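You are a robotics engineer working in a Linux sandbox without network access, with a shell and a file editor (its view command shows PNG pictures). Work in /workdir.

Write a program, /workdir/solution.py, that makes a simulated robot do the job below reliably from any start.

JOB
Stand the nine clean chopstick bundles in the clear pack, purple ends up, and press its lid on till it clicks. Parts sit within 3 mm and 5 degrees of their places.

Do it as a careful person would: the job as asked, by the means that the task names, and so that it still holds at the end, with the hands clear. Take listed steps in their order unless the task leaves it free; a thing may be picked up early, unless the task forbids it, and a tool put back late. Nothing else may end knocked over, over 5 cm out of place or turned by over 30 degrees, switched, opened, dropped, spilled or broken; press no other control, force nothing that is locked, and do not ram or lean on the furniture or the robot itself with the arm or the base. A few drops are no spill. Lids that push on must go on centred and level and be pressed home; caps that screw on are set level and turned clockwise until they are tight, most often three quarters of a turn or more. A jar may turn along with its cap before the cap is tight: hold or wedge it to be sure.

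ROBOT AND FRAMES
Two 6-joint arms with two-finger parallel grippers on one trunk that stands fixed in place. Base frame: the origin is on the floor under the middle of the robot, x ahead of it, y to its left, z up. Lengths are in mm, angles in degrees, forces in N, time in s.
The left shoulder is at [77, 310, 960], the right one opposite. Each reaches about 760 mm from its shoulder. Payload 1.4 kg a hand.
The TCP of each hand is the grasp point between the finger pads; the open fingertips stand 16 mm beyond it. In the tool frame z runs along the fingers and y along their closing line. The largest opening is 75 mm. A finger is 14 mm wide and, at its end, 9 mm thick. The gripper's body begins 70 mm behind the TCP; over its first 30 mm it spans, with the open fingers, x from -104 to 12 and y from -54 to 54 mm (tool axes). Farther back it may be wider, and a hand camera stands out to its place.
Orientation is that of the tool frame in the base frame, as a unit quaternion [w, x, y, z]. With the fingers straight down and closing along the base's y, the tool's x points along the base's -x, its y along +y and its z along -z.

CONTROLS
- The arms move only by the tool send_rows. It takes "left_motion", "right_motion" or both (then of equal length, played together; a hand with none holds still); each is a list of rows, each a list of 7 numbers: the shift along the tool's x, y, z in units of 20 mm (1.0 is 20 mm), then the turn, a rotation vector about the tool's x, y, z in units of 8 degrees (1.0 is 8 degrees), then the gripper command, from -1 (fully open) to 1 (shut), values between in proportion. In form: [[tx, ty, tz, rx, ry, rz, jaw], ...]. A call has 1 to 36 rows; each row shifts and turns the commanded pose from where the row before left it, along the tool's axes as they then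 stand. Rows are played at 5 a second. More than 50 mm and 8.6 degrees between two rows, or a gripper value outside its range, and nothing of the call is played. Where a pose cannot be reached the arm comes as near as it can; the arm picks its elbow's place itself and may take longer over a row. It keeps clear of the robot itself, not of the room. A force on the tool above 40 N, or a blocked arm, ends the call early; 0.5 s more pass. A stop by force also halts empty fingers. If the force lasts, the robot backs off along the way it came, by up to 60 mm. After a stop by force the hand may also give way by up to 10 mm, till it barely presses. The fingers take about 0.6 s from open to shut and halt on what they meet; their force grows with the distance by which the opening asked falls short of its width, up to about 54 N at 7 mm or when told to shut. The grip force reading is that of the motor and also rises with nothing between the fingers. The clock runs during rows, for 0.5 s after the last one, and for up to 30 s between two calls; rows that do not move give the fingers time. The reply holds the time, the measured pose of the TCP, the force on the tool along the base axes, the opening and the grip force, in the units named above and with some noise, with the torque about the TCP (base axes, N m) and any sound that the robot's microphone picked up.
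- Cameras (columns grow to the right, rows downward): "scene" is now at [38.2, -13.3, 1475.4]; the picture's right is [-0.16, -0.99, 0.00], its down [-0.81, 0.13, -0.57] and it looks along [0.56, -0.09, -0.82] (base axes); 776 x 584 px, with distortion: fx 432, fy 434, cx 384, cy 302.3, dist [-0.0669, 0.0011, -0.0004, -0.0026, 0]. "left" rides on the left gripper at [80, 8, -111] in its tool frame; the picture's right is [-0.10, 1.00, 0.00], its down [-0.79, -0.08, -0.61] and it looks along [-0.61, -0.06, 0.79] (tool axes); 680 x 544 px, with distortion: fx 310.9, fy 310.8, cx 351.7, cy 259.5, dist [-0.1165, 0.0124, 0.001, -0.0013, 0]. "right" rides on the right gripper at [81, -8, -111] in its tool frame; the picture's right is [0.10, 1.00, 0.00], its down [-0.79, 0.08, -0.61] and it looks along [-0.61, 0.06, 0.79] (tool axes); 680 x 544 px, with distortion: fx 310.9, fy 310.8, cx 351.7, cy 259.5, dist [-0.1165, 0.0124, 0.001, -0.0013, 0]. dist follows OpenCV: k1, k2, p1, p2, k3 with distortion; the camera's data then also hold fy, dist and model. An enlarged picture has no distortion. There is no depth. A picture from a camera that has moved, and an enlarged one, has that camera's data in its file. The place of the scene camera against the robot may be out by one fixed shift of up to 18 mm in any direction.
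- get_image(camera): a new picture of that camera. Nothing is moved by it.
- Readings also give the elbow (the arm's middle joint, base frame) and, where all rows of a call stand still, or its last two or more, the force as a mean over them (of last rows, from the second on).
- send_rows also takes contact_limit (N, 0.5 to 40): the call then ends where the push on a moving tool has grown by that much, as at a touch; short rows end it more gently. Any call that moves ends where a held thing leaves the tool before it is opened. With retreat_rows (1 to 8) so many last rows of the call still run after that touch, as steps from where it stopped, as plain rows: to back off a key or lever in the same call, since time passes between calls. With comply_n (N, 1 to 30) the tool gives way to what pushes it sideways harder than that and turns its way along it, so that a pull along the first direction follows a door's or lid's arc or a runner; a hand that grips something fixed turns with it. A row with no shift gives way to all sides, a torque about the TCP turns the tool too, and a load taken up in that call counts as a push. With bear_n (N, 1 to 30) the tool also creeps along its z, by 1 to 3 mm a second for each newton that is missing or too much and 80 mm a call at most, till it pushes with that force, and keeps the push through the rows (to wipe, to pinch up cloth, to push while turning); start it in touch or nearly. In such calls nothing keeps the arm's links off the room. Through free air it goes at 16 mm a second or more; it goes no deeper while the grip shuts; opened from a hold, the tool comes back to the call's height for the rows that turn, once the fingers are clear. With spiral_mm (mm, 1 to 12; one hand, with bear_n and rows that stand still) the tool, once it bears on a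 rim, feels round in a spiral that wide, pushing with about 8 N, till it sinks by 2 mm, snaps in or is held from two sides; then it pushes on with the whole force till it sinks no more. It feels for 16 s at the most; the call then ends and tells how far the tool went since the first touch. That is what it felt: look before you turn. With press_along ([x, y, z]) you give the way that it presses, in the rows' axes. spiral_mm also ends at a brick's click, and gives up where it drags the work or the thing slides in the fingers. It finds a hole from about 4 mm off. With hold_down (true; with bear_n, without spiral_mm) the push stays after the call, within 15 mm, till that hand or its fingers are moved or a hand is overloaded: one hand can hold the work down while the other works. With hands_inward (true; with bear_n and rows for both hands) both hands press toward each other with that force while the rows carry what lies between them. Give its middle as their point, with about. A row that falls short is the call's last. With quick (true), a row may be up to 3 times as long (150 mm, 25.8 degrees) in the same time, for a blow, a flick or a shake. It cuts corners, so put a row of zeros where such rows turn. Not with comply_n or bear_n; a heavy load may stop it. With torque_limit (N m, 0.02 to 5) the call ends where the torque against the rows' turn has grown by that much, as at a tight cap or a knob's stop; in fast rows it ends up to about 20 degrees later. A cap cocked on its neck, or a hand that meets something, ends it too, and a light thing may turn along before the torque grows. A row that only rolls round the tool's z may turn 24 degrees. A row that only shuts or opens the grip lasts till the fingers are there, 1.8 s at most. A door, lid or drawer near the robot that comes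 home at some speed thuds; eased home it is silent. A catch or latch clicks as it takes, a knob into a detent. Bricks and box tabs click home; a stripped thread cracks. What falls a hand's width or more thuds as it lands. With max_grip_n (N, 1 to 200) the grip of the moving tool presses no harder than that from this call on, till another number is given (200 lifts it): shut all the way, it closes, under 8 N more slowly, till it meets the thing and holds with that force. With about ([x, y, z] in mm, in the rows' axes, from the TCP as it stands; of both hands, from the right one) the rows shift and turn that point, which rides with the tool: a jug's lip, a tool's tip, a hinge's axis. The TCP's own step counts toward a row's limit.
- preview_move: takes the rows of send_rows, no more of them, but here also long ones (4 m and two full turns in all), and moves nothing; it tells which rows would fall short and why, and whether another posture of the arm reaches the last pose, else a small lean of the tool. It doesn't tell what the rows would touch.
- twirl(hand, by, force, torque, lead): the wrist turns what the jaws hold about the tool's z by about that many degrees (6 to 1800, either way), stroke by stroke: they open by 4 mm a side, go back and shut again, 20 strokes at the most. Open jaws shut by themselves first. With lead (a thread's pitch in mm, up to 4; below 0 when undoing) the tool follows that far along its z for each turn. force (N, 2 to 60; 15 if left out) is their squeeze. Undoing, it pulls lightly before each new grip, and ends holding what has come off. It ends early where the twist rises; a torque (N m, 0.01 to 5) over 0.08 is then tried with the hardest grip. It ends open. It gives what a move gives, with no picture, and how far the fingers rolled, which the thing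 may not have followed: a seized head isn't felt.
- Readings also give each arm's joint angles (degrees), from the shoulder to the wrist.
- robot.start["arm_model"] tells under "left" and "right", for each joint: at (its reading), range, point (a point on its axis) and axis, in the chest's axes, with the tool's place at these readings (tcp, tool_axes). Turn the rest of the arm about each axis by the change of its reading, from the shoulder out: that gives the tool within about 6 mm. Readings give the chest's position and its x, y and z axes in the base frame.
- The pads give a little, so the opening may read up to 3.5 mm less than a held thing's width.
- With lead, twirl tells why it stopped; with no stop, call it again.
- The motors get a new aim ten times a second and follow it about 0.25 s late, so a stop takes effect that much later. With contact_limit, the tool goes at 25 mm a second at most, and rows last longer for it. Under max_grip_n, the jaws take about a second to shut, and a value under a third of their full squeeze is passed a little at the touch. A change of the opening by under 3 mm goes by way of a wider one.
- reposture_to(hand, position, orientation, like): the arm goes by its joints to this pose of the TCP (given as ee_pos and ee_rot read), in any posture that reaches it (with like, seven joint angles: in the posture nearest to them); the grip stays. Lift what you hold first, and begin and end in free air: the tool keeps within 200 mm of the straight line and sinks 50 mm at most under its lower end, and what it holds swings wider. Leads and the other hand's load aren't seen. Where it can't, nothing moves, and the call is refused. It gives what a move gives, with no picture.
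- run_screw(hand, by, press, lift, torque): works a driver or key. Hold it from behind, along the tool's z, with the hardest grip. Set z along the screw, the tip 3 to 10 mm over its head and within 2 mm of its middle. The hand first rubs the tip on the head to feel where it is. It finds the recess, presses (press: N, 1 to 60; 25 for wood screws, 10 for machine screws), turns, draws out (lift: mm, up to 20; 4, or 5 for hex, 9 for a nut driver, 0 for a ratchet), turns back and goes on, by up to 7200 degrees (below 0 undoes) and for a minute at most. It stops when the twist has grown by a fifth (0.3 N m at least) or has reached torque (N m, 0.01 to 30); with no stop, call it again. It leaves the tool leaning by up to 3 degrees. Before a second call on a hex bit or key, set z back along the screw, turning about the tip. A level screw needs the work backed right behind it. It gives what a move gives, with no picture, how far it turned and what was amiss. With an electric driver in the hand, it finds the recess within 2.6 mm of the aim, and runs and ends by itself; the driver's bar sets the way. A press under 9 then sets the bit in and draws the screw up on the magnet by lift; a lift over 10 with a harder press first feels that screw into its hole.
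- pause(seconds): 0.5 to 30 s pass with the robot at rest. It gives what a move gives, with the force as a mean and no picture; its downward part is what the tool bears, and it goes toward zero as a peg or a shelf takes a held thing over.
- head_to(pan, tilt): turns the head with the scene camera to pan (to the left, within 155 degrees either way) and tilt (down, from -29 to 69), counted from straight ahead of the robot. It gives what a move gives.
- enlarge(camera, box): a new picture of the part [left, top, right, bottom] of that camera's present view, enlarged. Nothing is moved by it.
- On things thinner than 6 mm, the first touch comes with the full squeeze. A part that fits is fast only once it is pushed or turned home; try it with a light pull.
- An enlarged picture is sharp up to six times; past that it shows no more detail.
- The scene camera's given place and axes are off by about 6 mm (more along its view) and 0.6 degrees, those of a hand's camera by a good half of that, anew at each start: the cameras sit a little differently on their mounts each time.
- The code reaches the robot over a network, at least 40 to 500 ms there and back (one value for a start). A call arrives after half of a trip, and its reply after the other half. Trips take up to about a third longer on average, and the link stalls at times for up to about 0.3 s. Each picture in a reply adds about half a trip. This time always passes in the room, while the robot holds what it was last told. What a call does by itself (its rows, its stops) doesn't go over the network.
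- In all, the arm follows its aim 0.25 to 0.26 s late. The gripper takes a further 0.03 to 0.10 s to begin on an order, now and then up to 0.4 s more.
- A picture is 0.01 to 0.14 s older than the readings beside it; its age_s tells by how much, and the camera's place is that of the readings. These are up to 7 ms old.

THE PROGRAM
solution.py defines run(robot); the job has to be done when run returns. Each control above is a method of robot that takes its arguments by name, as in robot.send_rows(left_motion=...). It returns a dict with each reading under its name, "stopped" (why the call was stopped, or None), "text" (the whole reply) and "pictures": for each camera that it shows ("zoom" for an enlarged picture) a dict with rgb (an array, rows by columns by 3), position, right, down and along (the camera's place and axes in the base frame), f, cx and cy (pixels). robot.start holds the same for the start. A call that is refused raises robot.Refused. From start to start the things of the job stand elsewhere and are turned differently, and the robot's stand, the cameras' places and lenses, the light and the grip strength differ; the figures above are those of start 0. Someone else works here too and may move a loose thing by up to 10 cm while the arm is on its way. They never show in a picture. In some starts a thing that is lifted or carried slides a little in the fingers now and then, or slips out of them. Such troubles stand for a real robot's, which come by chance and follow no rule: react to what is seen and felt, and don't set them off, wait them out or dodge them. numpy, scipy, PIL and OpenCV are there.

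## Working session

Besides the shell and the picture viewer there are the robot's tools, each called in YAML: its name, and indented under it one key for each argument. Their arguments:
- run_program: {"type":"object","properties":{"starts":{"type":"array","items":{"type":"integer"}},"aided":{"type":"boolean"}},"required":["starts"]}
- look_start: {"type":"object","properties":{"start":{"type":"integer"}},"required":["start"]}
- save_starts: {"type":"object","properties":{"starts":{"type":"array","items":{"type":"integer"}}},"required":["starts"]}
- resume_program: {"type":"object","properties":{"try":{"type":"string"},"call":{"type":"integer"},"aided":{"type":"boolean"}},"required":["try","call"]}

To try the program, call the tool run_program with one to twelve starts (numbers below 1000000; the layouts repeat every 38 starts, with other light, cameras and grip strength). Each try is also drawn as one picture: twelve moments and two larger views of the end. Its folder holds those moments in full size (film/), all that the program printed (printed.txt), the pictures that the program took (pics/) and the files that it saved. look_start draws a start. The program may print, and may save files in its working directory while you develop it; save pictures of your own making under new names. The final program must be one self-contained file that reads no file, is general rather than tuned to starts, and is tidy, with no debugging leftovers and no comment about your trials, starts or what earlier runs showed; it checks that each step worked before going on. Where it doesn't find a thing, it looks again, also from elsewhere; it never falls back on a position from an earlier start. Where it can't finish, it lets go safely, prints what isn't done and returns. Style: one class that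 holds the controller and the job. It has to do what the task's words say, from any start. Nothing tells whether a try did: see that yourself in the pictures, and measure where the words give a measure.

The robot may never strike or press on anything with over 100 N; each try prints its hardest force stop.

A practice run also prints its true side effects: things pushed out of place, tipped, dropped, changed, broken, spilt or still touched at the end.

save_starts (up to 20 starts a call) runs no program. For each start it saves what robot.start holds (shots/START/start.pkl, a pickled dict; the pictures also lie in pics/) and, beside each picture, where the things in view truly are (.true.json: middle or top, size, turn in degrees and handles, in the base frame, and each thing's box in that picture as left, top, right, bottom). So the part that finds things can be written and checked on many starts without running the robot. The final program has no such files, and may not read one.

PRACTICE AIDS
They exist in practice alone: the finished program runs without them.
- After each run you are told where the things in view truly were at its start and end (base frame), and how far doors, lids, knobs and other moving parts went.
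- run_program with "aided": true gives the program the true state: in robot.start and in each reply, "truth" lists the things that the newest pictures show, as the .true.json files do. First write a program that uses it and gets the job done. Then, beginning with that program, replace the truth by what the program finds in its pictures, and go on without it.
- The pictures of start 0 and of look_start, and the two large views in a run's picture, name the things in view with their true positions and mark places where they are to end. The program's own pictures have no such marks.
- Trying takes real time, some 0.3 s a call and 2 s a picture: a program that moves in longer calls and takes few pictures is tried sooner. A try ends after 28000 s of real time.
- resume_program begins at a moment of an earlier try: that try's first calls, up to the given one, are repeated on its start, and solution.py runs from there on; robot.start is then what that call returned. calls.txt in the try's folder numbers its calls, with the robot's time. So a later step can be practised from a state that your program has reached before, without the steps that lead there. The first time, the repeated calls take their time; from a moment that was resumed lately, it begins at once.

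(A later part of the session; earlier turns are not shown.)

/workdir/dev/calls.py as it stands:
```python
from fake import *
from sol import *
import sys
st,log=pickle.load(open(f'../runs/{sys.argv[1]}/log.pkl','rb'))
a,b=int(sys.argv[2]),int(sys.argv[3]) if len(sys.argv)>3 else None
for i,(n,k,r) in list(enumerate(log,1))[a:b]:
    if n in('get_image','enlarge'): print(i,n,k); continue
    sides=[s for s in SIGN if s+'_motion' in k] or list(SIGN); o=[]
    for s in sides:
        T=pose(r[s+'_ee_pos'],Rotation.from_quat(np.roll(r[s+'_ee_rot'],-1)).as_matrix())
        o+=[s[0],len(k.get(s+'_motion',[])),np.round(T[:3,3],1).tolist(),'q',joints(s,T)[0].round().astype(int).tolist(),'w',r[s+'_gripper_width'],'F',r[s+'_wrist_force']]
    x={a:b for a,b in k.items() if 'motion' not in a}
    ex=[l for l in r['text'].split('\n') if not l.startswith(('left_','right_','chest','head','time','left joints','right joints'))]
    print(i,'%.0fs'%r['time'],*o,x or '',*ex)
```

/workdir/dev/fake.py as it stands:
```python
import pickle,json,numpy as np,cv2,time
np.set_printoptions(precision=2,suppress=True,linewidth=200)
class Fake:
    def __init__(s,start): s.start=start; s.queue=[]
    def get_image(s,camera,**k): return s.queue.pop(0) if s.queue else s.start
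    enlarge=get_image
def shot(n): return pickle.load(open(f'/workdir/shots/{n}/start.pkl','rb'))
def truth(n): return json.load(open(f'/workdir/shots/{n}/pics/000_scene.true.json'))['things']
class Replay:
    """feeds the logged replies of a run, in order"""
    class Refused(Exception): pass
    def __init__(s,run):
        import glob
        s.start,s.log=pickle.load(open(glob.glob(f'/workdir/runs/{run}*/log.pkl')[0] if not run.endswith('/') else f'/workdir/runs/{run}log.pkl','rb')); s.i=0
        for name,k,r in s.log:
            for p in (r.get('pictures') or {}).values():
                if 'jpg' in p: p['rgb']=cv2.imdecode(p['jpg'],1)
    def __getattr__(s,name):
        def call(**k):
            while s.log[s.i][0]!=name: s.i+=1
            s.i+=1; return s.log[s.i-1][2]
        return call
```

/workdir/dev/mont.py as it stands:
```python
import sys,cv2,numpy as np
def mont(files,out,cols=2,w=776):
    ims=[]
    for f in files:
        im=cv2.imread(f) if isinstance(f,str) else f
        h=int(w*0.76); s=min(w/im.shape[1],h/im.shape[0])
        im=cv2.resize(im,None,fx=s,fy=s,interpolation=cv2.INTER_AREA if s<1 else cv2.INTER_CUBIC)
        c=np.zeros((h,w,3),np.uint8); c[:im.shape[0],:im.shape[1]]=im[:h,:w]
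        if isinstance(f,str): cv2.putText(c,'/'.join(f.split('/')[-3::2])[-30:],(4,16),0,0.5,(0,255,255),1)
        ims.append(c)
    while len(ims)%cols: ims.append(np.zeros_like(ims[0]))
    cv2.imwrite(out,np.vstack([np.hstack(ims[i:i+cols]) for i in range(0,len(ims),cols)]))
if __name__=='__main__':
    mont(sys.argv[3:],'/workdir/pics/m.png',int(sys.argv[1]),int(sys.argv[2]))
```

run_program:
  starts: [77,79,80,84,88,89,99,107]
  aided: true

```text
start 77: the program ran to its end; ended at 357 s after 132 calls; force stops 0; side effects: none; picture: runs/023_start77/film.png
truly, at the start (base frame, mm): chopstick bundle middle [514.0, -39.0, 752.0], turned -81.0 degrees; chopstick bundle middle [435.0, 22.0, 752.0], turned -91.0 degrees; chopstick bundle middle [412.0, 87.0, 752.0], turned -91.0 degrees; chopstick bundle middle [453.0, 136.0, 752.0], turned -91.0 degrees; chopstick bundle middle [424.0, 192.0, 752.0], turned -89.0 degrees; chopstick bundle middle [420.0, -269.0, 752.0], turned -87.0 degrees; chopstick bundle middle [444.0, -379.0, 752.0], turned -89.0 degrees; chopstick bundle middle [449.0, -439.0, 752.0], turned -91.0 degrees; chopstick bundle middle [467.0, -511.0, 752.0], turned -96.0 degrees; clear lid middle [575.0, -170.0, 822.0], turned 98.0 degrees; clear pack middle [385.0, -150.0, 818.0], turned -90.0 degrees; spoilt bundle middle [433.0, -324.0, 752.0], turned -89.0 degrees; scrap tray middle [335.0, 445.0, 752.0], turned -90.0 degrees; thumb nut middle [460.0, 325.0, 747.0], turned -90.0 degrees; thumb nut middle [460.0, 375.0, 747.0], turned -90.0 degrees; cover clip middle [520.0, 325.0, 749.0], turned -90.0 degrees
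truly, at the end (base frame, mm): chopstick bundle middle [514.0, -37.0, 752.0], turned -80.0 degrees; chopstick bundle middle [435.0, 22.0, 752.0], turned -91.0 degrees; chopstick bundle middle [412.0, 87.0, 752.0], turned -91.0 degrees; chopstick bundle middle [453.0, 136.0, 752.0], turned -91.0 degrees; chopstick bundle middle [424.0, 192.0, 752.0], turned -89.0 degrees; chopstick bundle middle [420.0, -269.0, 752.0], turned -87.0 degrees; chopstick bundle middle [444.0, -379.0, 752.0], turned -89.0 degrees; chopstick bundle middle [449.0, -439.0, 752.0], turned -91.0 degrees; chopstick bundle middle [467.0, -511.0, 752.0], turned -96.0 degrees; clear lid middle [608.0, -215.0, 792.0], turned -21.0 degrees; scrap tray middle [335.0, 445.0, 752.0], turned -90.0 degrees; yellow chopstick rest middle [320.0, -605.0, 748.0], turned 5.0 degrees; element cover middle [420.0, 500.0, 747.0], turned -90.0 degrees; blue chopstick rest middle [320.0, -675.0, 748.0], turned -6.0 degrees; spoilt bundle middle [433.0, -324.0, 752.0], turned -89.0 degrees; thumb nut middle [460.0, 375.0, 747.0], turned -90.0 degrees
T 0 a bundle is not where it was
T 1 a bundle is not where it was
T 2 a bundle is not where it was
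T 3 a bundle is not where it was

start 79: the program ran to its end; ended at 606 s after 266 calls; force stops 0; side effects: none; picture: runs/023_start79/film.png
truly, at the start (base frame, mm): chopstick bundle middle [508.0, 107.0, 752.0], turned -88.0 degrees; chopstick bundle middle [557.0, 165.0, 752.0], turned -95.0 degrees; chopstick bundle middle [502.0, 228.0, 752.0], turned -92.0 degrees; chopstick bundle middle [554.0, 279.0, 752.0], turned -91.0 degrees; chopstick bundle middle [517.0, 333.0, 752.0], turned -95.0 degrees; chopstick bundle middle [532.0, -124.0, 752.0], turned -93.0 degrees; chopstick bundle middle [528.0, -227.0, 752.0], turned -93.0 degrees; chopstick bundle middle [566.0, -284.0, 752.0], turned -94.0 degrees; chopstick bundle middle [490.0, -369.0, 752.0], turned -75.0 degrees; clear lid middle [656.0, 8.0, 822.0], turned -98.0 degrees; yellow chopstick rest middle [420.0, -455.0, 748.0], turned 5.0 degrees; blue chopstick rest middle [420.0, -525.0, 748.0], turned -6.0 degrees; scrap tray middle [435.0, 595.0, 752.0], turned -90.0 degrees; thumb nut middle [560.0, 475.0, 747.0], turned -90.0 degrees; thumb nut middle [560.0, 525.0, 747.0], turned -90.0 degrees; element cover middle [520.0, 650.0, 747.0], turned -90.0 degrees
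truly, at the end (base frame, mm): chopstick bundle middle [518.0, -33.0, 872.0], turned 90.0 degrees; chopstick bundle middle [515.0, 0.0, 872.0], turned -90.0 degrees; chopstick bundle middle [528.0, 170.0, 770.0], turned -3.0 degrees; chopstick bundle middle [554.0, 302.0, 752.0], turned -96.0 degrees; chopstick bundle middle [517.0, 333.0, 752.0], turned -95.0 degrees; chopstick bundle middle [516.0, 32.0, 872.0], turned -91.0 degrees; chopstick bundle middle [528.0, -227.0, 752.0], turned -93.0 degrees; chopstick bundle middle [566.0, -284.0, 752.0], turned -94.0 degrees; chopstick bundle middle [490.0, -369.0, 752.0], turned -75.0 degrees; clear lid middle [656.0, 8.0, 822.0], turned -98.0 degrees; yellow chopstick rest middle [420.0, -455.0, 748.0], turned 5.0 degrees; blue chopstick rest middle [420.0, -525.0, 748.0], turned -6.0 degrees; scrap tray middle [435.0, 595.0, 752.0], turned -90.0 degrees; thumb nut middle [560.0, 475.0, 747.0], turned -90.0 degrees; thumb nut middle [560.0, 525.0, 747.0], turned -90.0 degrees; element cover middle [520.0, 650.0, 747.0], turned -90.0 degrees
T 1 no clean bundle is found
T 2 no clean bundle is found
T 3 no clean bundle is found
T 4 the lid is not where it was

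start 80: the program ran to its end; ended at 339 s after 155 calls; force stops 0; side effects: none; picture: runs/023_start80/film.png
truly, at the start (base frame, mm): chopstick bundle middle [491.0, 170.0, 752.0], turned -87.0 degrees; chopstick bundle middle [548.0, 223.0, 752.0], turned -88.0 degrees; chopstick bundle middle [485.0, 283.0, 752.0], turned -90.0 degrees; chopstick bundle middle [504.0, 340.0, 752.0], turned -89.0 degrees; chopstick bundle middle [453.0, 398.0, 752.0], turned -89.0 degrees; chopstick bundle middle [505.0, -73.0, 752.0], turned -87.0 degrees; chopstick bundle middle [490.0, -178.0, 752.0], turned -89.0 degrees; chopstick bundle middle [576.0, -232.0, 752.0], turned -89.0 degrees; chopstick bundle middle [502.0, -319.0, 752.0], turned -74.0 degrees; clear lid middle [666.0, 59.0, 822.0], turned 16.0 degrees; yellow chopstick rest middle [370.0, -405.0, 748.0], turned 5.0 degrees; blue chopstick rest middle [370.0, -475.0, 748.0], turned -6.0 degrees; scrap tray middle [385.0, 645.0, 752.0], turned -90.0 degrees; thumb nut middle [510.0, 525.0, 747.0], turned -90.0 degrees; red chopstick middle [550.0, -417.0, 758.0], turned 0.0 degrees; black chopstick middle [550.0, -445.0, 758.0], turned 0.0 degrees
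truly, at the end (base frame, mm): chopstick bundle middle [491.0, 170.0, 752.0], turned -87.0 degrees; chopstick bundle middle [548.0, 223.0, 752.0], turned -88.0 degrees; chopstick bundle middle [485.0, 283.0, 752.0], turned -90.0 degrees; chopstick bundle middle [506.0, 357.0, 752.0], turned -97.0 degrees; chopstick bundle middle [453.0, 398.0, 752.0], turned -89.0 degrees; chopstick bundle middle [475.0, 222.0, 782.0], turned 90.0 degrees; chopstick bundle middle [490.0, -178.0, 752.0], turned -89.0 degrees; chopstick bundle middle [576.0, -232.0, 752.0], turned -89.0 degrees; chopstick bundle middle [502.0, -319.0, 752.0], turned -74.0 degrees; clear lid middle [582.0, -69.0, 834.0], turned 72.0 degrees; blue chopstick rest middle [370.0, -475.0, 748.0], turned -6.0 degrees; yellow chopstick rest middle [370.0, -405.0, 748.0], turned 5.0 degrees; scrap tray middle [385.0, 645.0, 752.0], turned -90.0 degrees; thumb nut middle [510.0, 525.0, 747.0], turned -90.0 degrees; thumb nut middle [510.0, 575.0, 747.0], turned -90.0 degrees; bamboo case middle [455.0, -715.0, 753.0], turned -90.0 degrees
T 1 no clean bundle is found
T 2 no clean bundle is found
T 3 no clean bundle is found

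start 84: the program ran to its end; ended at 649 s after 265 calls; force stops 0; side effects: none; picture: runs/023_start84/film.png
truly, at the start (base frame, mm): chopstick bundle middle [411.0, 18.0, 752.0], turned -94.0 degrees; chopstick bundle middle [394.0, 79.0, 752.0], turned -89.0 degrees; chopstick bundle middle [374.0, 132.0, 752.0], turned -92.0 degrees; chopstick bundle middle [401.0, 186.0, 752.0], turned -94.0 degrees; chopstick bundle middle [370.0, 244.0, 752.0], turned -90.0 degrees; chopstick bundle middle [445.0, -199.0, 752.0], turned -86.0 degrees; chopstick bundle middle [394.0, -329.0, 752.0], turned -89.0 degrees; chopstick bundle middle [369.0, -383.0, 752.0], turned -89.0 degrees; chopstick bundle middle [395.0, -464.0, 752.0], turned -86.0 degrees; clear lid middle [506.0, -81.0, 822.0], turned -101.0 degrees; clear pack middle [335.0, -100.0, 818.0], turned -90.0 degrees; spoilt bundle middle [383.0, -274.0, 752.0], turned -89.0 degrees; thumb nut middle [410.0, 375.0, 747.0], turned -90.0 degrees
truly, at the end (base frame, mm): chopstick bundle middle [364.0, -133.0, 872.0], turned -90.0 degrees; chopstick bundle middle [375.0, 68.0, 771.0], turned 92.0 degrees; chopstick bundle middle [378.0, 203.0, 752.0], turned -100.0 degrees; chopstick bundle middle [341.0, 71.0, 771.0], turned 93.0 degrees; chopstick bundle middle [365.0, -108.0, 988.0], turned 90.0 degrees; chopstick bundle middle [436.0, -200.0, 752.0], turned -86.0 degrees; chopstick bundle middle [394.0, -329.0, 752.0], turned -89.0 degrees; chopstick bundle middle [369.0, -383.0, 752.0], turned -89.0 degrees; chopstick bundle middle [395.0, -464.0, 752.0], turned -86.0 degrees; clear lid middle [506.0, -81.0, 822.0], turned -101.0 degrees; scrap tray middle [285.0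, 495.0, 752.0], turned -90.0 degrees; yellow chopstick rest middle [270.0, -555.0, 748.0], turned 5.0 degrees; element cover middle [370.0, 550.0, 747.0], turned -90.0 degrees; blue chopstick rest middle [270.0, -625.0, 748.0], turned -6.0 degrees; thumb nut middle [410.0, 425.0, 747.0], turned -90.0 degrees; thumb nut middle [410.0, 375.0, 747.0], turned -90.0 degrees
T 4 the lid is not where it was

start 88: the program ran to its end; ended at 292 s after 126 calls; force stops 0; side effects: none; picture: runs/023_start88/film.png
truly, at the start (base frame, mm): chopstick bundle middle [383.0, -63.0, 752.0], turned -88.0 degrees; chopstick bundle middle [520.0, 9.0, 752.0], turned -101.0 degrees; chopstick bundle middle [424.0, 76.0, 752.0], turned -90.0 degrees; chopstick bundle middle [442.0, 141.0, 752.0], turned -87.0 degrees; chopstick bundle middle [424.0, 192.0, 752.0], turned -89.0 degrees; chopstick bundle middle [418.0, -262.0, 752.0], turned -87.0 degrees; chopstick bundle middle [444.0, -379.0, 752.0], turned -89.0 degrees; chopstick bundle middle [492.0, -434.0, 752.0], turned -92.0 degrees; chopstick bundle middle [390.0, -516.0, 752.0], turned -91.0 degrees; clear lid middle [619.0, -139.0, 822.0], turned -98.0 degrees; clear pack middle [385.0, -150.0, 818.0], turned -90.0 degrees; spoilt bundle middle [433.0, -324.0, 752.0], turned -89.0 degrees; scrap tray middle [335.0, 445.0, 752.0], turned -90.0 degrees; thumb nut middle [460.0, 325.0, 747.0], turned -90.0 degrees; thumb nut middle [460.0, 375.0, 747.0], turned -90.0 degrees; cover clip middle [520.0, 325.0, 749.0], turned -90.0 degrees
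truly, at the end (base frame, mm): chopstick bundle middle [436.0, -47.0, 752.0], turned -123.0 degrees; chopstick bundle middle [520.0, 9.0, 752.0], turned -101.0 degrees; chopstick bundle middle [424.0, 76.0, 752.0], turned -90.0 degrees; chopstick bundle middle [442.0, 141.0, 752.0], turned -87.0 degrees; chopstick bundle middle [424.0, 192.0, 752.0], turned -89.0 degrees; chopstick bundle middle [418.0, -262.0, 752.0], turned -87.0 degrees; chopstick bundle middle [444.0, -379.0, 752.0], turned -89.0 degrees; chopstick bundle middle [492.0, -434.0, 752.0], turned -92.0 degrees; chopstick bundle middle [390.0, -516.0, 752.0], turned -91.0 degrees; clear lid middle [619.0, -149.0, 822.0], turned -96.0 degrees; scrap tray middle [335.0, 445.0, 752.0], turned -90.0 degrees; yellow chopstick rest middle [320.0, -605.0, 748.0], turned 5.0 degrees; element cover middle [420.0, 500.0, 747.0], turned -90.0 degrees; blue chopstick rest middle [320.0, -675.0, 748.0], turned -6.0 degrees; thumb nut middle [460.0, 375.0, 747.0], turned -90.0 degrees; spoilt bundle middle [433.0, -324.0, 752.0], turned -89.0 degrees
T 1 no clean bundle is found
T 2 no clean bundle is found
T 3 no clean bundle is found
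T 4 the lid is not where it was

start 89: the program ran to its end; ended at 371 s after 152 calls; force stops 0; side effects: none; picture: runs/023_start89/film.png
truly, at the start (base frame, mm): chopstick bundle middle [558.0, 14.0, 752.0], turned -84.0 degrees; chopstick bundle middle [535.0, 72.0, 752.0], turned -91.0 degrees; chopstick bundle middle [503.0, 134.0, 752.0], turned -91.0 degrees; chopstick bundle middle [551.0, 186.0, 752.0], turned -87.0 degrees; chopstick bundle middle [536.0, 241.0, 752.0], turned -90.0 degrees; chopstick bundle middle [526.0, -203.0, 752.0], turned -88.0 degrees; chopstick bundle middle [556.0, -325.0, 752.0], turned -90.0 degrees; chopstick bundle middle [585.0, -391.0, 752.0], turned -91.0 degrees; chopstick bundle middle [513.0, -468.0, 752.0], turned -83.0 degrees; clear lid middle [651.0, -88.0, 822.0], turned -89.0 degrees; scrap tray middle [435.0, 495.0, 752.0], turned -90.0 degrees; yellow chopstick rest middle [420.0, -555.0, 748.0], turned 5.0 degrees; blue chopstick rest middle [420.0, -625.0, 748.0], turned -6.0 degrees; element cover middle [520.0, 550.0, 747.0], turned -90.0 degrees; thumb nut middle [560.0, 425.0, 747.0], turned -90.0 degrees; thumb nut middle [560.0, 375.0, 747.0], turned -90.0 degrees
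truly, at the end (base frame, mm): chopstick bundle middle [375.0, -24.0, 752.0], turned -81.0 degrees; chopstick bundle middle [535.0, 72.0, 752.0], turned -91.0 degrees; chopstick bundle middle [503.0, 134.0, 752.0], turned -91.0 degrees; chopstick bundle middle [551.0, 186.0, 752.0], turned -87.0 degrees; chopstick bundle middle [536.0, 241.0, 752.0], turned -90.0 degrees; chopstick bundle middle [526.0, -204.0, 752.0], turned -89.0 degrees; chopstick bundle middle [556.0, -325.0, 752.0], turned -90.0 degrees; chopstick bundle middle [585.0, -391.0, 752.0], turned -91.0 degrees; chopstick bundle middle [513.0, -468.0, 752.0], turned -83.0 degrees; clear lid middle [632.0, -117.0, 794.0], turned -177.0 degrees; yellow chopstick rest middle [420.0, -555.0, 748.0], turned 5.0 degrees; scrap tray middle [435.0, 495.0, 752.0], turned -90.0 degrees; blue chopstick rest middle [420.0, -625.0, 748.0], turned -6.0 degrees; element cover middle [520.0, 550.0, 747.0], turned -90.0 degrees; thumb nut middle [560.0, 425.0, 747.0], turned -90.0 degrees; spoilt bundle middle [533.0, -274.0, 752.0], turned -89.0 degrees
T 1 no clean bundle is found
T 2 no clean bundle is found
T 3 no clean bundle is found

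start 99: the program ran to its end; ended at 386 s after 146 calls; force stops 0; side effects: none; picture: runs/023_start99/film.png
truly, at the start (base frame, mm): chopstick bundle middle [433.0, 175.0, 752.0], turned -91.0 degrees; chopstick bundle middle [435.0, 222.0, 752.0], turned -91.0 degrees; chopstick bundle middle [425.0, 287.0, 752.0], turned -91.0 degrees; chopstick bundle middle [433.0, 336.0, 752.0], turned -91.0 degrees; chopstick bundle middle [471.0, 382.0, 752.0], turned -91.0 degrees; chopstick bundle middle [473.0, -44.0, 752.0], turned -87.0 degrees; chopstick bundle middle [491.0, -176.0, 752.0], turned -87.0 degrees; chopstick bundle middle [426.0, -226.0, 752.0], turned -89.0 degrees; chopstick bundle middle [385.0, -286.0, 752.0], turned -87.0 degrees; clear lid middle [553.0, 74.0, 822.0], turned -1.0 degrees; yellow chopstick rest middle [320.0, -405.0, 748.0], turned 5.0 degrees; green chopstick middle [500.0, -389.0, 758.0], turned 0.0 degrees; red chopstick middle [500.0, -417.0, 758.0], turned 0.0 degrees; spoilt bundle middle [433.0, -124.0, 752.0], turned -89.0 degrees; black chopstick middle [500.0, -445.0, 758.0], turned 0.0 degrees; blue chopstick rest middle [320.0, -475.0, 748.0], turned -6.0 degrees
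truly, at the end (base frame, mm): chopstick bundle middle [433.0, 175.0, 752.0], turned -91.0 degrees; chopstick bundle middle [435.0, 222.0, 752.0], turned -91.0 degrees; chopstick bundle middle [425.0, 287.0, 752.0], turned -91.0 degrees; chopstick bundle middle [433.0, 336.0, 752.0], turned -91.0 degrees; chopstick bundle middle [471.0, 382.0, 752.0], turned -91.0 degrees; chopstick bundle middle [475.0, -115.0, 777.0], turned -124.0 degrees; chopstick bundle middle [491.0, -176.0, 752.0], turned -87.0 degrees; chopstick bundle middle [426.0, -226.0, 752.0], turned -89.0 degrees; chopstick bundle middle [385.0, -286.0, 752.0], turned -87.0 degrees; clear lid middle [553.0, 74.0, 822.0], turned -1.0 degrees; blue chopstick rest middle [320.0, -475.0, 748.0], turned -6.0 degrees; yellow chopstick rest middle [320.0, -405.0, 748.0], turned 5.0 degrees; scrap tray middle [335.0, 645.0, 752.0], turned -90.0 degrees; thumb nut middle [460.0, 525.0, 747.0], turned -90.0 degrees; thumb nut middle [460.0, 575.0, 747.0], turned -90.0 degrees; yellow chopstick middle [500.0, -473.0, 758.0], turned 0.0 degrees
T 1 no clean bundle is found
T 2 no clean bundle is found
T 3 no clean bundle is found
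T 4 the lid is not where it was

start 107: the program ran to its end; ended at 538 s after 257 calls; force stops 0; side effects: none; picture: runs/023_start107/film.png
truly, at the start (base frame, mm): chopstick bundle middle [505.0, 109.0, 752.0], turned -86.0 degrees; chopstick bundle middle [486.0, 175.0, 752.0], turned -92.0 degrees; chopstick bundle middle [502.0, 228.0, 752.0], turned -90.0 degrees; chopstick bundle middle [439.0, 283.0, 752.0], turned -96.0 degrees; chopstick bundle middle [453.0, 339.0, 752.0], turned -91.0 degrees; chopstick bundle middle [464.0, -120.0, 752.0], turned -86.0 degrees; chopstick bundle middle [460.0, -234.0, 752.0], turned -87.0 degrees; chopstick bundle middle [498.0, -292.0, 752.0], turned -90.0 degrees; chopstick bundle middle [465.0, -367.0, 752.0], turned -96.0 degrees; clear lid middle [613.0, -10.0, 822.0], turned 125.0 degrees; clear pack middle [435.0, 0.0, 818.0], turned -90.0 degrees; spoilt bundle middle [483.0, -174.0, 752.0], turned -89.0 degrees; scrap tray middle [385.0, 595.0, 752.0], turned -90.0 degrees; thumb nut middle [510.0, 475.0, 747.0], turned -90.0 degrees; thumb nut middle [510.0, 525.0, 747.0], turned -90.0 degrees; element cover middle [470.0, 650.0, 747.0], turned -90.0 degrees
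truly, at the end (base frame, mm): chopstick bundle middle [467.0, -2.0, 872.0], turned -90.0 degrees; chopstick bundle middle [467.0, -31.0, 872.0], turned 90.0 degrees; chopstick bundle middle [502.0, 228.0, 752.0], turned -90.0 degrees; chopstick bundle middle [439.0, 283.0, 752.0], turned -96.0 degrees; chopstick bundle middle [453.0, 339.0, 752.0], turned -91.0 degrees; chopstick bundle middle [467.0, 30.0, 872.0], turned -90.0 degrees; chopstick bundle middle [469.0, -221.0, 752.0], turned -84.0 degrees; chopstick bundle middle [498.0, -292.0, 752.0], turned -90.0 degrees; chopstick bundle middle [465.0, -367.0, 752.0], turned -96.0 degrees; clear lid middle [613.0, -10.0, 822.0], turned 125.0 degrees; yellow chopstick rest middle [370.0, -455.0, 748.0], turned 5.0 degrees; blue chopstick rest middle [370.0, -525.0, 748.0], turned -6.0 degrees; scrap tray middle [385.0, 595.0, 752.0], turned -90.0 degrees; thumb nut middle [510.0, 475.0, 747.0], turned -90.0 degrees; thumb nut middle [510.0, 525.0, 747.0], turned -90.0 degrees; element cover middle [470.0, 650.0, 747.0], turned -90.0 degrees
T 1 no clean bundle is found
T 2 no clean bundle is found
T 3 no clean bundle is found
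T 4 the lid is not where it was
```

```bash
cd /workdir; for r in 77 79 80 84 88 89 99 107; do echo == $r; grep -E "DROP|lid " runs/023_start$r/notes.txt | cut -c1-150; done; sed -n 3,12p runs/023_start77/notes.txt | cut -c1-200
```

```text
== 77
9 measure ['scene'] lid fa9 ta6 moved [-0.2  1.8 -0.  -0.  -0.1  1.6]
105 measure ['left'] lid fa9 ne9 ta4 moved [-1.2  1.   0.   0.   0.  -0.4]
105 measure ['left'] lid fa9 ne9 ta4 moved [ 0.  -0.4  0.   0.   0.   1.1]
105 measure ['left'] lid ta1 moved [ 0.3 -3.6  0.   0.   0.   0.7]
105 measure ['left'] lid fa0 ne0 ta1 moved [-0.1 -7.1  0.   0.   0.   0.1]
105 measure ['left'] lid fa0 ne2 ta0 moved [ 1.1  1.5 -0.  -0.   0.  -0.6]
105 measure ['left'] lid fa0 ne0 ta0 moved [-1.3  1.1 -0.  -0.  -0.   0.7]
107 measure ['left'] lid fa9 ne9 ta6 moved [ 0.2  0.2  0.  -0.1  0.   1.5]
109 measure ['left'] lid ta5 moved [ 0.1  0.7  0.  -0.   0.   0.2]
115 DROP lid [152.7  58.2 122.5] [ 0.3 -0.1  0.9]
== 79
9 measure ['scene'] lid fa9 ta7 moved [ 1.5 -0.2 -0.   0.1 -0.   4.2]
172 DROP bundle 5 [ 56.1 221.7 253.4] [ 0.1  1.  -0.3]
245 measure ['left'] lid fa8 ne9 ta4 moved [-2.1  1.5 -0.  -0.   0.  -0.1]
245 measure ['left'] lid fa8 ne9 ta4 moved [0.  1.2 0.  0.  0.  3.8]
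245 measure ['left'] lid ta5 moved [ 1.1 -7.   0.   0.  -0.  -1.1]
247 measure ['left'] lid ta0 moved [-0.  0.  0. -0. -0.  0.]
== 80
9 measure ['scene'] lid fa7 ne9 ta9 moved [-1.8 -0.4  0.  -0.1 -0.1 -1.8]
56 DROP bundle 1 [ 11.   27.6 315.6] [-0.1 -0.1  1. ]
130 measure ['right'] lid fa9 ne9 ta5 moved [0.2 1.8 0.  0.  0.  0.6]
132 measure ['right'] lid ta3 moved [ 0.2 -0.2  0.  -0.   0.  -0. ]
138 DROP lid [ 126.8 -118.9  177.9] [0.1 0.1 1. ]
== 84
9 measure ['scene'] lid fa9 ne0 ta7 moved [-0.1 -0.4  0.   0.  -0.1  1.9]
80 DROP bundle 2 [ 103.5 -101.3   44.5] [ 1.   0.1 -0.1]
114 DROP bundle 0 [ 52.3 164.7 292.9] [-0.1  0.6 -0.8]
169 DROP bundle 1 [ 22.2  -0.6 272. ] [-0.  0.  1.]
225 DROP bundle 6 [ 24.   -2.2 269.9] [0. 0. 1.]
244 measure ['left'] lid fa8 ne9 ta4 moved [-2.2  1.1  0.  -0.   0.   0. ]
244 measure ['left'] lid fa8 ne9 ta3 moved [ 2.4  2.2  0.  -0.   0.   7.7]
244 measure ['left'] lid ta6 moved [-0.8 -7.8 -0.   0.  -0.   0.9]
246 measure ['left'] lid ta2 moved [ 0.   1.   0.  -0.   0.  -0.2]
== 88
9 measure ['scene'] lid co9 fa9 ne9 ta7 moved [ 1.7  1.6  0.  -0.2  0.   4.2]
28 DROP bundle 3 [ 53.5  93.7 125.8] [-0.7  0.6  0.3]
104 measure ['left'] lid fa8 ne9 ta3 moved [-4.9 -1.  -0.  -0.   0.   1.4]
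104 measure ['left'] lid fa8 ne9 ta3 moved [ 0.5  1.3 -0.  -0.   0.   5.6]
104 measure ['left'] lid ta8 moved [-2.3  5.7 -0.  -0.  -0.  -0.4]
106 measure ['left'] lid ta0 moved [ 0.   0.1  0.   0.   0.  -0.1]
== 89
9 measure ['scene'] lid fa9 ta6 moved [ 0.9  2.2 -0.   0.  -0.  -4.8]
47 DROP bundle 0 [ 24.7 114.8 271.5] [ 0.1 -0.   1. ]
121 measure ['left'] lid fa9 ne7 ta2 moved [-2.9 -0.3  0.  -0.   0.  -0.2]
121 measure ['left'] lid fa9 ne7 ta2 moved [ 0.6  0.5  0.  -0.   0.   6.6]
121 measure ['left'] lid ta5 moved [-0.6 -4.8  0.   0.  -0.  -0.7]
121 measure ['left'] lid fa0 ne5 moved [-0.6 -3.6  0.   0.  -0.  -5.4]
121 measure ['left'] lid ne4 moved [ 0.  -4.5  0.   0.  -0.  -5.4]
121 measure ['left'] lid fa0 ne1 ta0 moved [-3.1 -2.2  0.   0.  -0.   0.4]
123 measure ['left'] lid fa9 ne8 ta1 moved [ 0.8  2.6 -0.  -0.   0.1  0.7]
123 measure ['left'] lid co2 ne5 moved [-1.8 -0.3 -0.  -0.  -0.   0.3]
123 measure ['left'] lid fa1 ne5 ta2 moved [ 0.9  4.2 -0.  -0.   0.   0.3]
123 measure ['left'] lid fa0 ta1 moved [ 0.8  5.6  0.  -0.  -0.   1.2]
123 measure ['left'] lid co1 ne2 moved [-1.  -1.   0.   0.  -0.  -1.7]
126 measure ['right'] lid fa9 ne9 ta6 moved [ 0.2 -0.6 -0.  -0.1  0.1 -5.2]
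129 measure ['left'] lid ta4 moved [-0.3 -0.4 -0.  -0.  -0.   0. ]
135 DROP lid [104.2 126.7 185.5] [0.1 0.  1. ]
== 99
9 measure ['scene'] lid fa9 ta9 moved [-1.9 -0.5 -0.   0.  -0.  -0.9]
46 DROP bundle 4 [  16.4 -146.2  209.7] [ 0.8 -0.6  0.2]
119 measure ['right'] lid fa9 ne7 ta4 moved [-1.   1.  -0.   0.  -0.   0.2]
119 measure ['right'] lid fa8 ne7 ta4 moved [-0.  -0.1 -0.   0.1 -0.  -6.4]
119 measure ['right'] lid ta0 moved [-0.1 -0.  -0.  -0.  -0.   0. ]
119 measure ['right'] lid ta0 moved [ 2.3 -1.7 -0.   0.   0.  -0.5]
119 measure ['right'] lid ta0 moved [0. 0. 0. 0. 0. 0.]
119 measure ['right'] lid ta0 moved [0. 0. 0. 0. 0. 0.]
121 measure ['right'] lid fa9 ne9 ta4 moved [ 2.4  3.2 -0.1 -0.   0.1  5.3]
121 measure ['right'] lid  moved [ 2.3  0.   0.   0.  -0.  -0.1]
121 measure ['right'] lid ta0 moved [-1.4 -0.  -0.  -0.   0.   0.6]
121 measure ['right'] lid  moved [ 0.5  0.4 -0.   0.   0.  -0.3]
121 measure ['right'] lid fa0 ne0 ta0 moved [ 0.2  0.3 -0.   0.  -0.  -0.1]
124 measure ['left'] lid fa9 ne8 ta5 moved [-1.3  2.1  0.   0.  -0.1 -1.1]
124 measure ['left'] lid ta6 moved [-2.5  6.3 -0.  -0.  -0.  -0.3]
127 measure ['right'] lid ta0 moved [ 0.  -0.5 -0.   0.  -0.   0.2]
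== 107
9 measure ['scene'] lid fa9 ne4 ta6 moved [ 1.   0.5  0.   0.   0.  -0.9]
159 DROP bundle 3 [  39.7 -232.2   91.3] [-1.  -0.2 -0.2]
235 measure ['right'] lid fa9 ne8 ta3 moved [ 1.8  0.5 -0.  -0.  -0.   0.1]
235 measure ['right'] lid fa9 ne8 ta4 moved [-1.6  1.7 -0.  -0.  -0.   5.2]
235 measure ['right'] lid ta5 moved [-1.   4.6  0.  -0.  -0.   2.3]
237 measure ['right'] lid ta0 moved [-0.   0.4 -0.   0.   0.  -0. ]
9 measure ['scene'] lid fa9 ta6 moved [-0.2  1.8 -0.  -0.  -0.1  1.6]
11 measure ['left'] ck:9|0:999|1:899|2:99|3:99|4:979|5:999|7:9|8:9|9:8|id:981
13 measure ['left'] ck:9|0:999|1:999|2:99|3:5|4:999|5:|7:|8:|9:|id:895
16 measure ['right'] ck:9|0:9|1:|2:|3:999|4:99|5:|7:99|8:99|9:999|id:950
18 measure ['right'] ck:9|0:|1:|2:|3:799|4:|5:|7:999|8:|9:998|id:98
21 measure ['right'] ck:|0:05|1:009|2:|3:|4:10|5:0|7:|8:|9:|id:020
42 measure ['right'] ck:|0:05|1:009|2:|3:|4:00|5:2|7:|8:|9:|id:000
63 measure ['right'] ck:|0:05|1:009|2:|3:|4:00|5:3|7:|8:|9:|id:000
84 measure ['right'] ck:|0:05|1:200|2:|3:|4:00|5:2|7:|8:|9:|id:020
105 measure ['left'] lid fa9 ne9 ta4 moved [-1.2  1.   0.   0.   0.  -0.4]
```

```bash
cd /workdir; python3 dev/mont.py 2 800 runs/023_start77/o_021.jpg runs/023_start77/o_042.jpg runs/023_start89/o_123.jpg runs/023_start77/o_107.jpg; cd dev; python3 calls.py 023_start77 17 24 | cut -c1-220
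```

```text
18 get_image {'camera': 'right'}
19 62s r 21 [258.5, -458.3, 1025.6] q [-38, -5, 98, 74, 1, -3] w 74.8 F [-0.8, -1.0, -0.4] 
20 72s r 22 [508.6, -44.2, 813.0] q [30, 62, 47, 58, -8, 22] w 38.0 F [1.4, 0.4, 1.3] 
21 get_image {'camera': 'right'}
22 74s l 3 [252.5, 483.3, 1022.9] q [45, -8, 101, 68, -4, 8] w 49.7 F [-1.1, 0.0, -0.3] 
23 76s l 5 [253.2, 483.7, 1064.4] q [45, -6, 90, 77, -4, 8] w 49.7 F [-0.7, -1.2, -1.5] 
24 78s r 3 [506.9, -45.1, 809.6] q [30, 62, 48, 58, -7, 22] w 50.1 F [-0.2, 0.9, 0.6] 
```

View /workdir/pics/m.png

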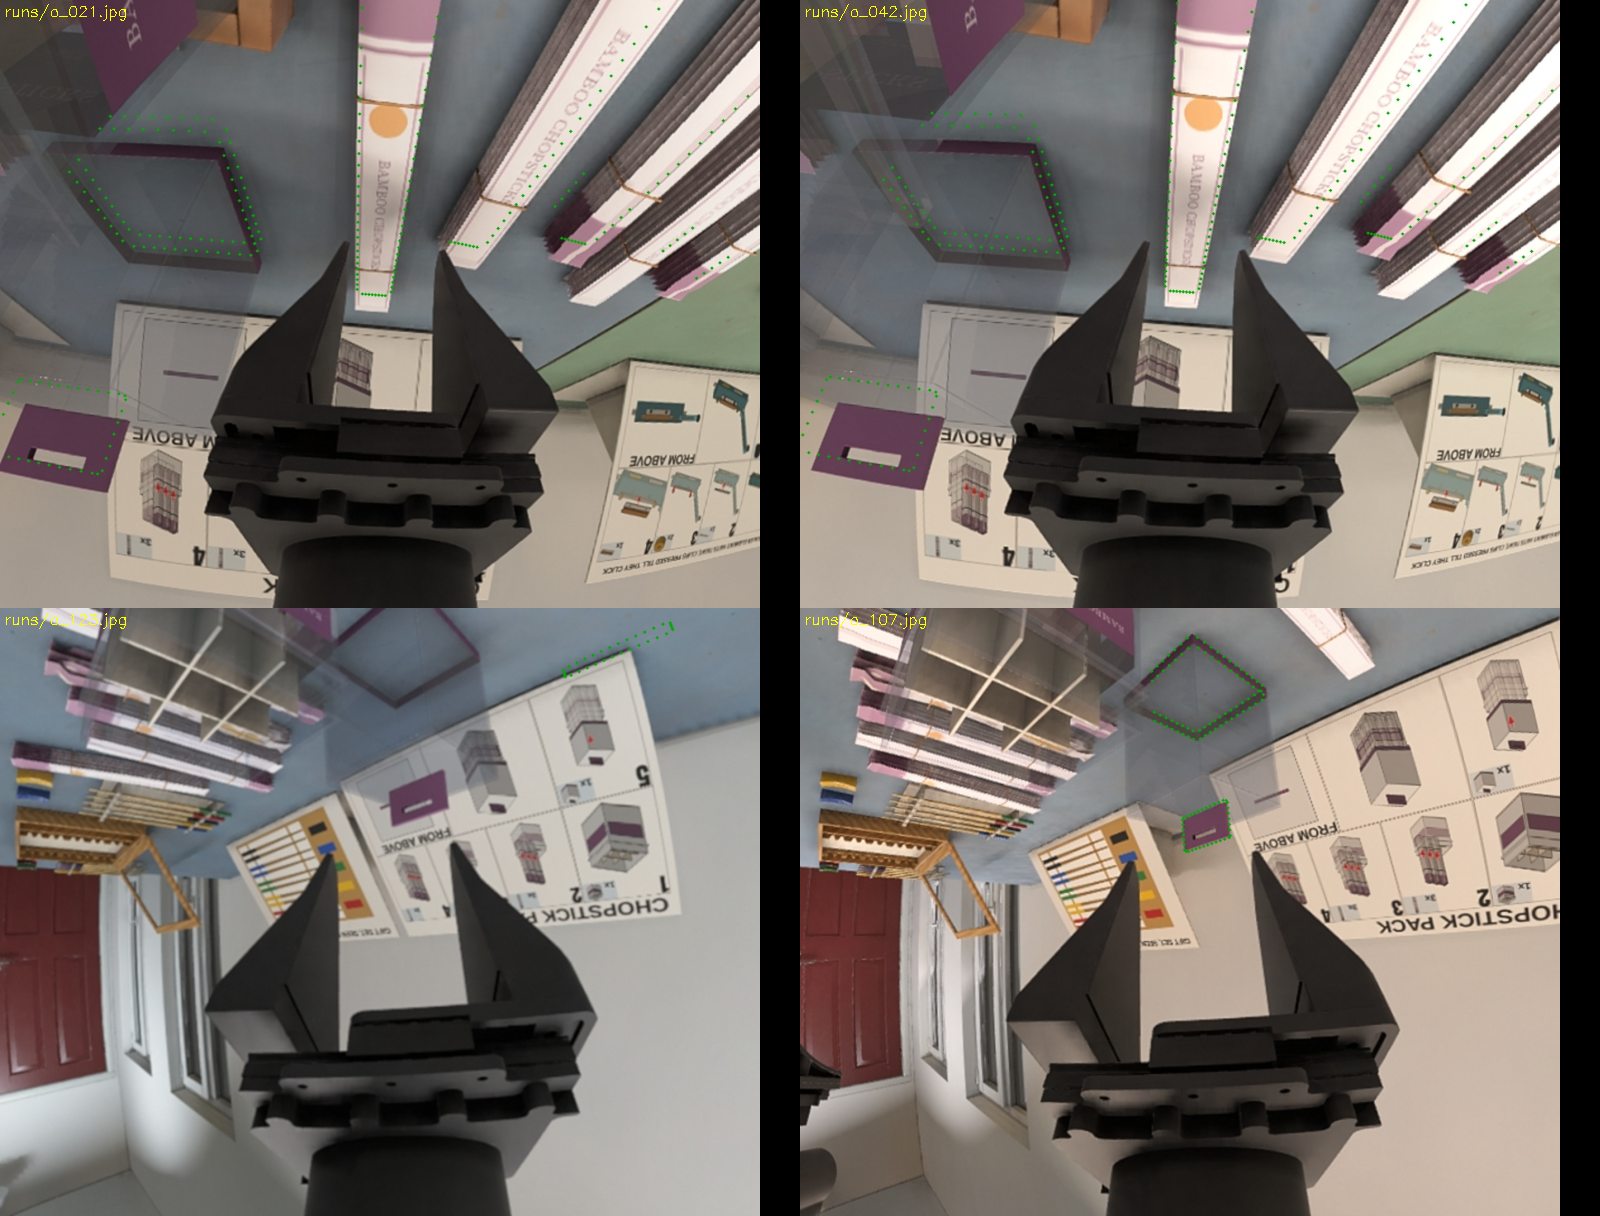

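```bash
cd /workdir; cat dev/exp_k.py; cat runs/022_start39/printed.txt; cat runs/022_start39/notes.txt | cut -c1-160 | tail -14; cd dev; python3 calls.py 022_start39 18 45 | cut -c1-150; cat m2.py
```

```text
def run(robot):
    t=Tap(robot); P=Dbg(t); side='right'
    def go(*qs):
        st=[joints(side,P.command[side])[0]]+[np.array(q,float) for q in qs]
        P.play({side:P.sweep(side,st)},contact_limit=40) if 0 else P.play({side:P.sweep(side,st)})
    try:
        P.play({s: P.sweep(s, [joints(s, T)[0] for T in (P.command[s], P.parking(s))]) for s in SIGN})
        for base in ([-24,56,42,88-4,0,-17],):
            base=np.array(base,float); go(base); P.picture(side); P.say('first',joints(side,P.read[side])[0])
            t.pause(seconds=2); P.picture(side); P.say('wait',joints(side,P.read[side])[0])
            for j,a in ((3,-20),(3,4),(2,-14),(2,10),(1,-12),(4,15),(4,-15),(5,15),(5,-15),(0,8),(0,-8)):
                q=base.copy(); q[j]+=a
                if j==2 and a>0: q[1]-=8
                go(q); go(base); P.picture(side); P.say(j,a,joints(side,P.read[side])[0])
            for a in (-5,-10,-15,-20,-15,-10,-5,0):
                q=base.copy(); q[3]+=a; go(q); P.picture(side); P.say('dip',a,joints(side,P.read[side])[0])
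    except Trouble as e: print('TROUBLE',e)
    finally: P.flush(); t.save()
23 4 15 [-24.1  56.2  41.4  84.4   0.2 -16.8]
26 4 -15 [-23.9  56.4  41.4  84.2  -0.3 -16.9]
29 5 15 [-23.9  56.1  41.9  84.1  -0.2 -16.3]
32 5 -15 [-24.   56.7  40.3  85.   -0.  -17.3]
35 0 8 [-23.9  56.2  41.8  84.   -0.1 -16.8]
38 0 -8 [-24.   56.8  40.4  84.8  -0.1 -17. ]
40 dip -5 [-24.   56.7  40.7  80.1  -0.2 -17.1]
42 dip -10 [-23.9  56.4  41.5  74.8  -0.3 -17.2]
44 dip -15 [-23.8  56.8  40.6  70.6  -0.3 -17. ]
46 dip -20 [-23.7  56.   42.3  64.3  -0.4 -17. ]
48 dip -15 [-23.8  56.2  41.8  68.7  -0.2 -16.9]
50 dip -10 [-23.7  56.5  41.   74.3  -0.2 -16.7]
52 dip -5 [-23.9  56.   42.3  78.2   0.1 -16.7]
54 dip 0 [-23.8  56.   42.2  83.5   0.2 -16.6]
19 18s r 3 [457.4, -491.5, 899.0] q [-24, 56, 40, 85, 0, -17] w 74.9 F [-1.5, 0.9, 0.4] 
20 get_image {'camera': 'right'}
21 19s r 3 [473.8, -452.8, 898.9] q [-24, 56, 42, 84, 15, -17] w 74.9 F [-2.5, 0.4, -0.3] 
22 21s r 3 [456.2, -490.1, 894.6] q [-24, 56, 42, 84, 0, -17] w 74.9 F [-0.5, 0.5, 1.1] 
23 get_image {'camera': 'right'}
24 22s r 3 [440.3, -528.9, 904.4] q [-24, 57, 40, 86, -15, -17] w 74.9 F [-1.5, 0.5, 0.0] 
25 23s r 3 [456.5, -491.0, 893.6] q [-24, 56, 42, 84, 0, -17] w 74.9 F [-0.6, 0.1, -1.4] 
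26 get_image {'camera': 'right'}
27 25s r 3 [459.2, -479.3, 894.0] q [-24, 56, 42, 84, 0, -2] w 74.9 F [-0.7, -0.1, -0.9] 
28 26s r 3 [456.3, -489.8, 894.0] q [-24, 56, 42, 84, 0, -16] w 74.9 F [-0.3, -0.4, -0.1] 
29 get_image {'camera': 'right'}
30 27s r 3 [457.4, -501.0, 895.7] q [-24, 57, 41, 85, 0, -32] w 74.9 F [0.5, 0.2, 0.1] 
31 28s r 3 [456.8, -490.8, 895.9] q [-24, 56, 41, 85, 0, -17] w 74.9 F [0.1, -0.3, -0.8] 
32 get_image {'camera': 'right'}
33 29s r 2 [479.1, -433.2, 890.0] q [-16, 57, 41, 84, 0, -17] w 74.9 F [1.9, -0.8, 0.6] 
34 30s r 2 [457.2, -489.3, 893.4] q [-24, 56, 42, 84, 0, -17] w 74.9 F [1.4, -1.0, 0.4] 
35 get_image {'camera': 'right'}
36 32s r 2 [428.7, -542.1, 900.8] q [-32, 55, 42, 84, 0, -17] w 74.9 F [-0.3, 0.7, 0.5] 
37 32s r 2 [456.8, -491.8, 894.8] q [-24, 56, 41, 84, 0, -17] w 74.9 F [-0.2, 0.7, -0.1] 
38 get_image {'camera': 'right'}
39 33s r 1 [474.0, -499.9, 890.6] q [-24, 57, 41, 80, 0, -17] w 74.9 F [-1.3, 0.1, 0.4] 
40 get_image {'camera': 'right'}
41 34s r 1 [492.6, -507.3, 887.7] q [-24, 56, 42, 74, 0, -17] w 74.9 F [1.8, -0.7, -0.8] 
42 get_image {'camera': 'right'}
43 35s r 1 [511.9, -514.7, 888.3] q [-24, 57, 41, 70, 0, -17] w 74.9 F [-0.4, 0.8, -0.6] 
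44 get_image {'camera': 'right'}
45 36s r 1 [532.1, -523.2, 889.6] q [-24, 56, 42, 64, 0, -17] w 74.9 F [1.2, -0.6, 0.7] 
# free camera pose for each hand view of the table, against the truth
from fake import *
import sys,copy
from sol import *
from multiprocessing import Pool
def go(run):
    rp=Replay(run+'/'); P=Packer(rp); P.debug=[]
    P.take(rp.send_rows()); P.take(rp.head_to()); P.find_pack(); P.survey()
    seen=[P.where(n) for n in P.named('bundle')]; out=[]; world=[]
    for i,(n,k,r) in enumerate(rp.log,1):
        if n=='send_rows': P.take(r)
        if not(n=='get_image' and k['camera'] in SIGN): continue
        side=k['camera']
        if P.opening[side]<30 or P.opening[OTHER[side]]<30: continue
        rp.i=i-1; v=P.picture(side); P.things={}
        for j,t in enumerate(r['truth']):
            c=np.array(t['centre'])
            if t['name']=='chopstick bundle' and c[2]<754:
                T=min(seen,key=lambda T:norm((T[:3,3]-c)*[.3,1,1])); h=t['yaw']+90
                if np.cos(np.radians(h))*T[0,2]<0: h+=180
                P.note('b%d'%j,'bundle',lying(c,h),(.3,.3,.3,.1,.1,.3))
            elif t['name']=='chopstick bundle' and c[2]>860: P.note('b%d'%j,'standing',pose(c))
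            elif t['name']=='clear lid' and c[2]<824: P.note('lid','lid',pose([*c[:2],TABLE],turn(Z*t['yaw'])),(.3,.3,.3,.1,.1,.3))
            elif t['name']=='clear pack' : P.note('pack','pack',pose([*c[:2],TABLE]),(.3,.3,.3,.1,.1,.3))
        names=P.resting()
        if not names: continue
        best=None
        for trial in range(2):
            P.state[:]=0; P.cover=np.diag(np.full(len(P.state),.01)); s=P.slot[side+' play']
            # wrist-like spread
            J=np.array([gap(links(side,q0:=joints(side,P.read[side])[0])[0],links(side,q0+e*.1)[0])*10 for e in np.eye(6)]).T
            P.cover[np.ix_(s,s)]=J@np.diag(np.square([1,1,1.5,3.5,3,3]))@J.T+np.diag(np.square([5,5,5,.3,.3,.3]))
            try: sh=P.measure([v],names,(8,5,3,2,2),rough=True)
            except Exception as e: break
            f=[x for d in sh.values() for x in d.values()]
            if f and(best is None or np.sum(f)>best[0]): best=(np.sum(f),np.mean(f),len(f),P.hand(side),P.cover[np.ix_(s,s)].copy())
        if best: out.append((i,side,P.read[side].copy(),*best[1:]))
    return out
if __name__=='__main__':
    runs=sys.argv[1:]
    res=Pool(2).map(go,runs,1)
    pickle.dump(dict(zip(runs,res)),open('m2.pkl','wb'))
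    np.set_printoptions(precision=1)
    for run,out in list(zip(runs,res))[:1]:
        print(run)
        for i,side,rd,m,n,H,C in sorted(out,key=lambda o:o[1]):
            q=joints(side,rd)[0]
            print(' ',i,side[0],q.round().astype(int),'dip %3d'%(q[1:4].sum()-90),weight_torques(side,q).round(2)[2:],'fit %.1f/%d'%(m,n),'dq',joints(side,H)[0]-q,'ddip %.1f'%(joints(side,H)[0]-q)[1:4].sum(),'dpos',(H-rd)[:3,3])
```

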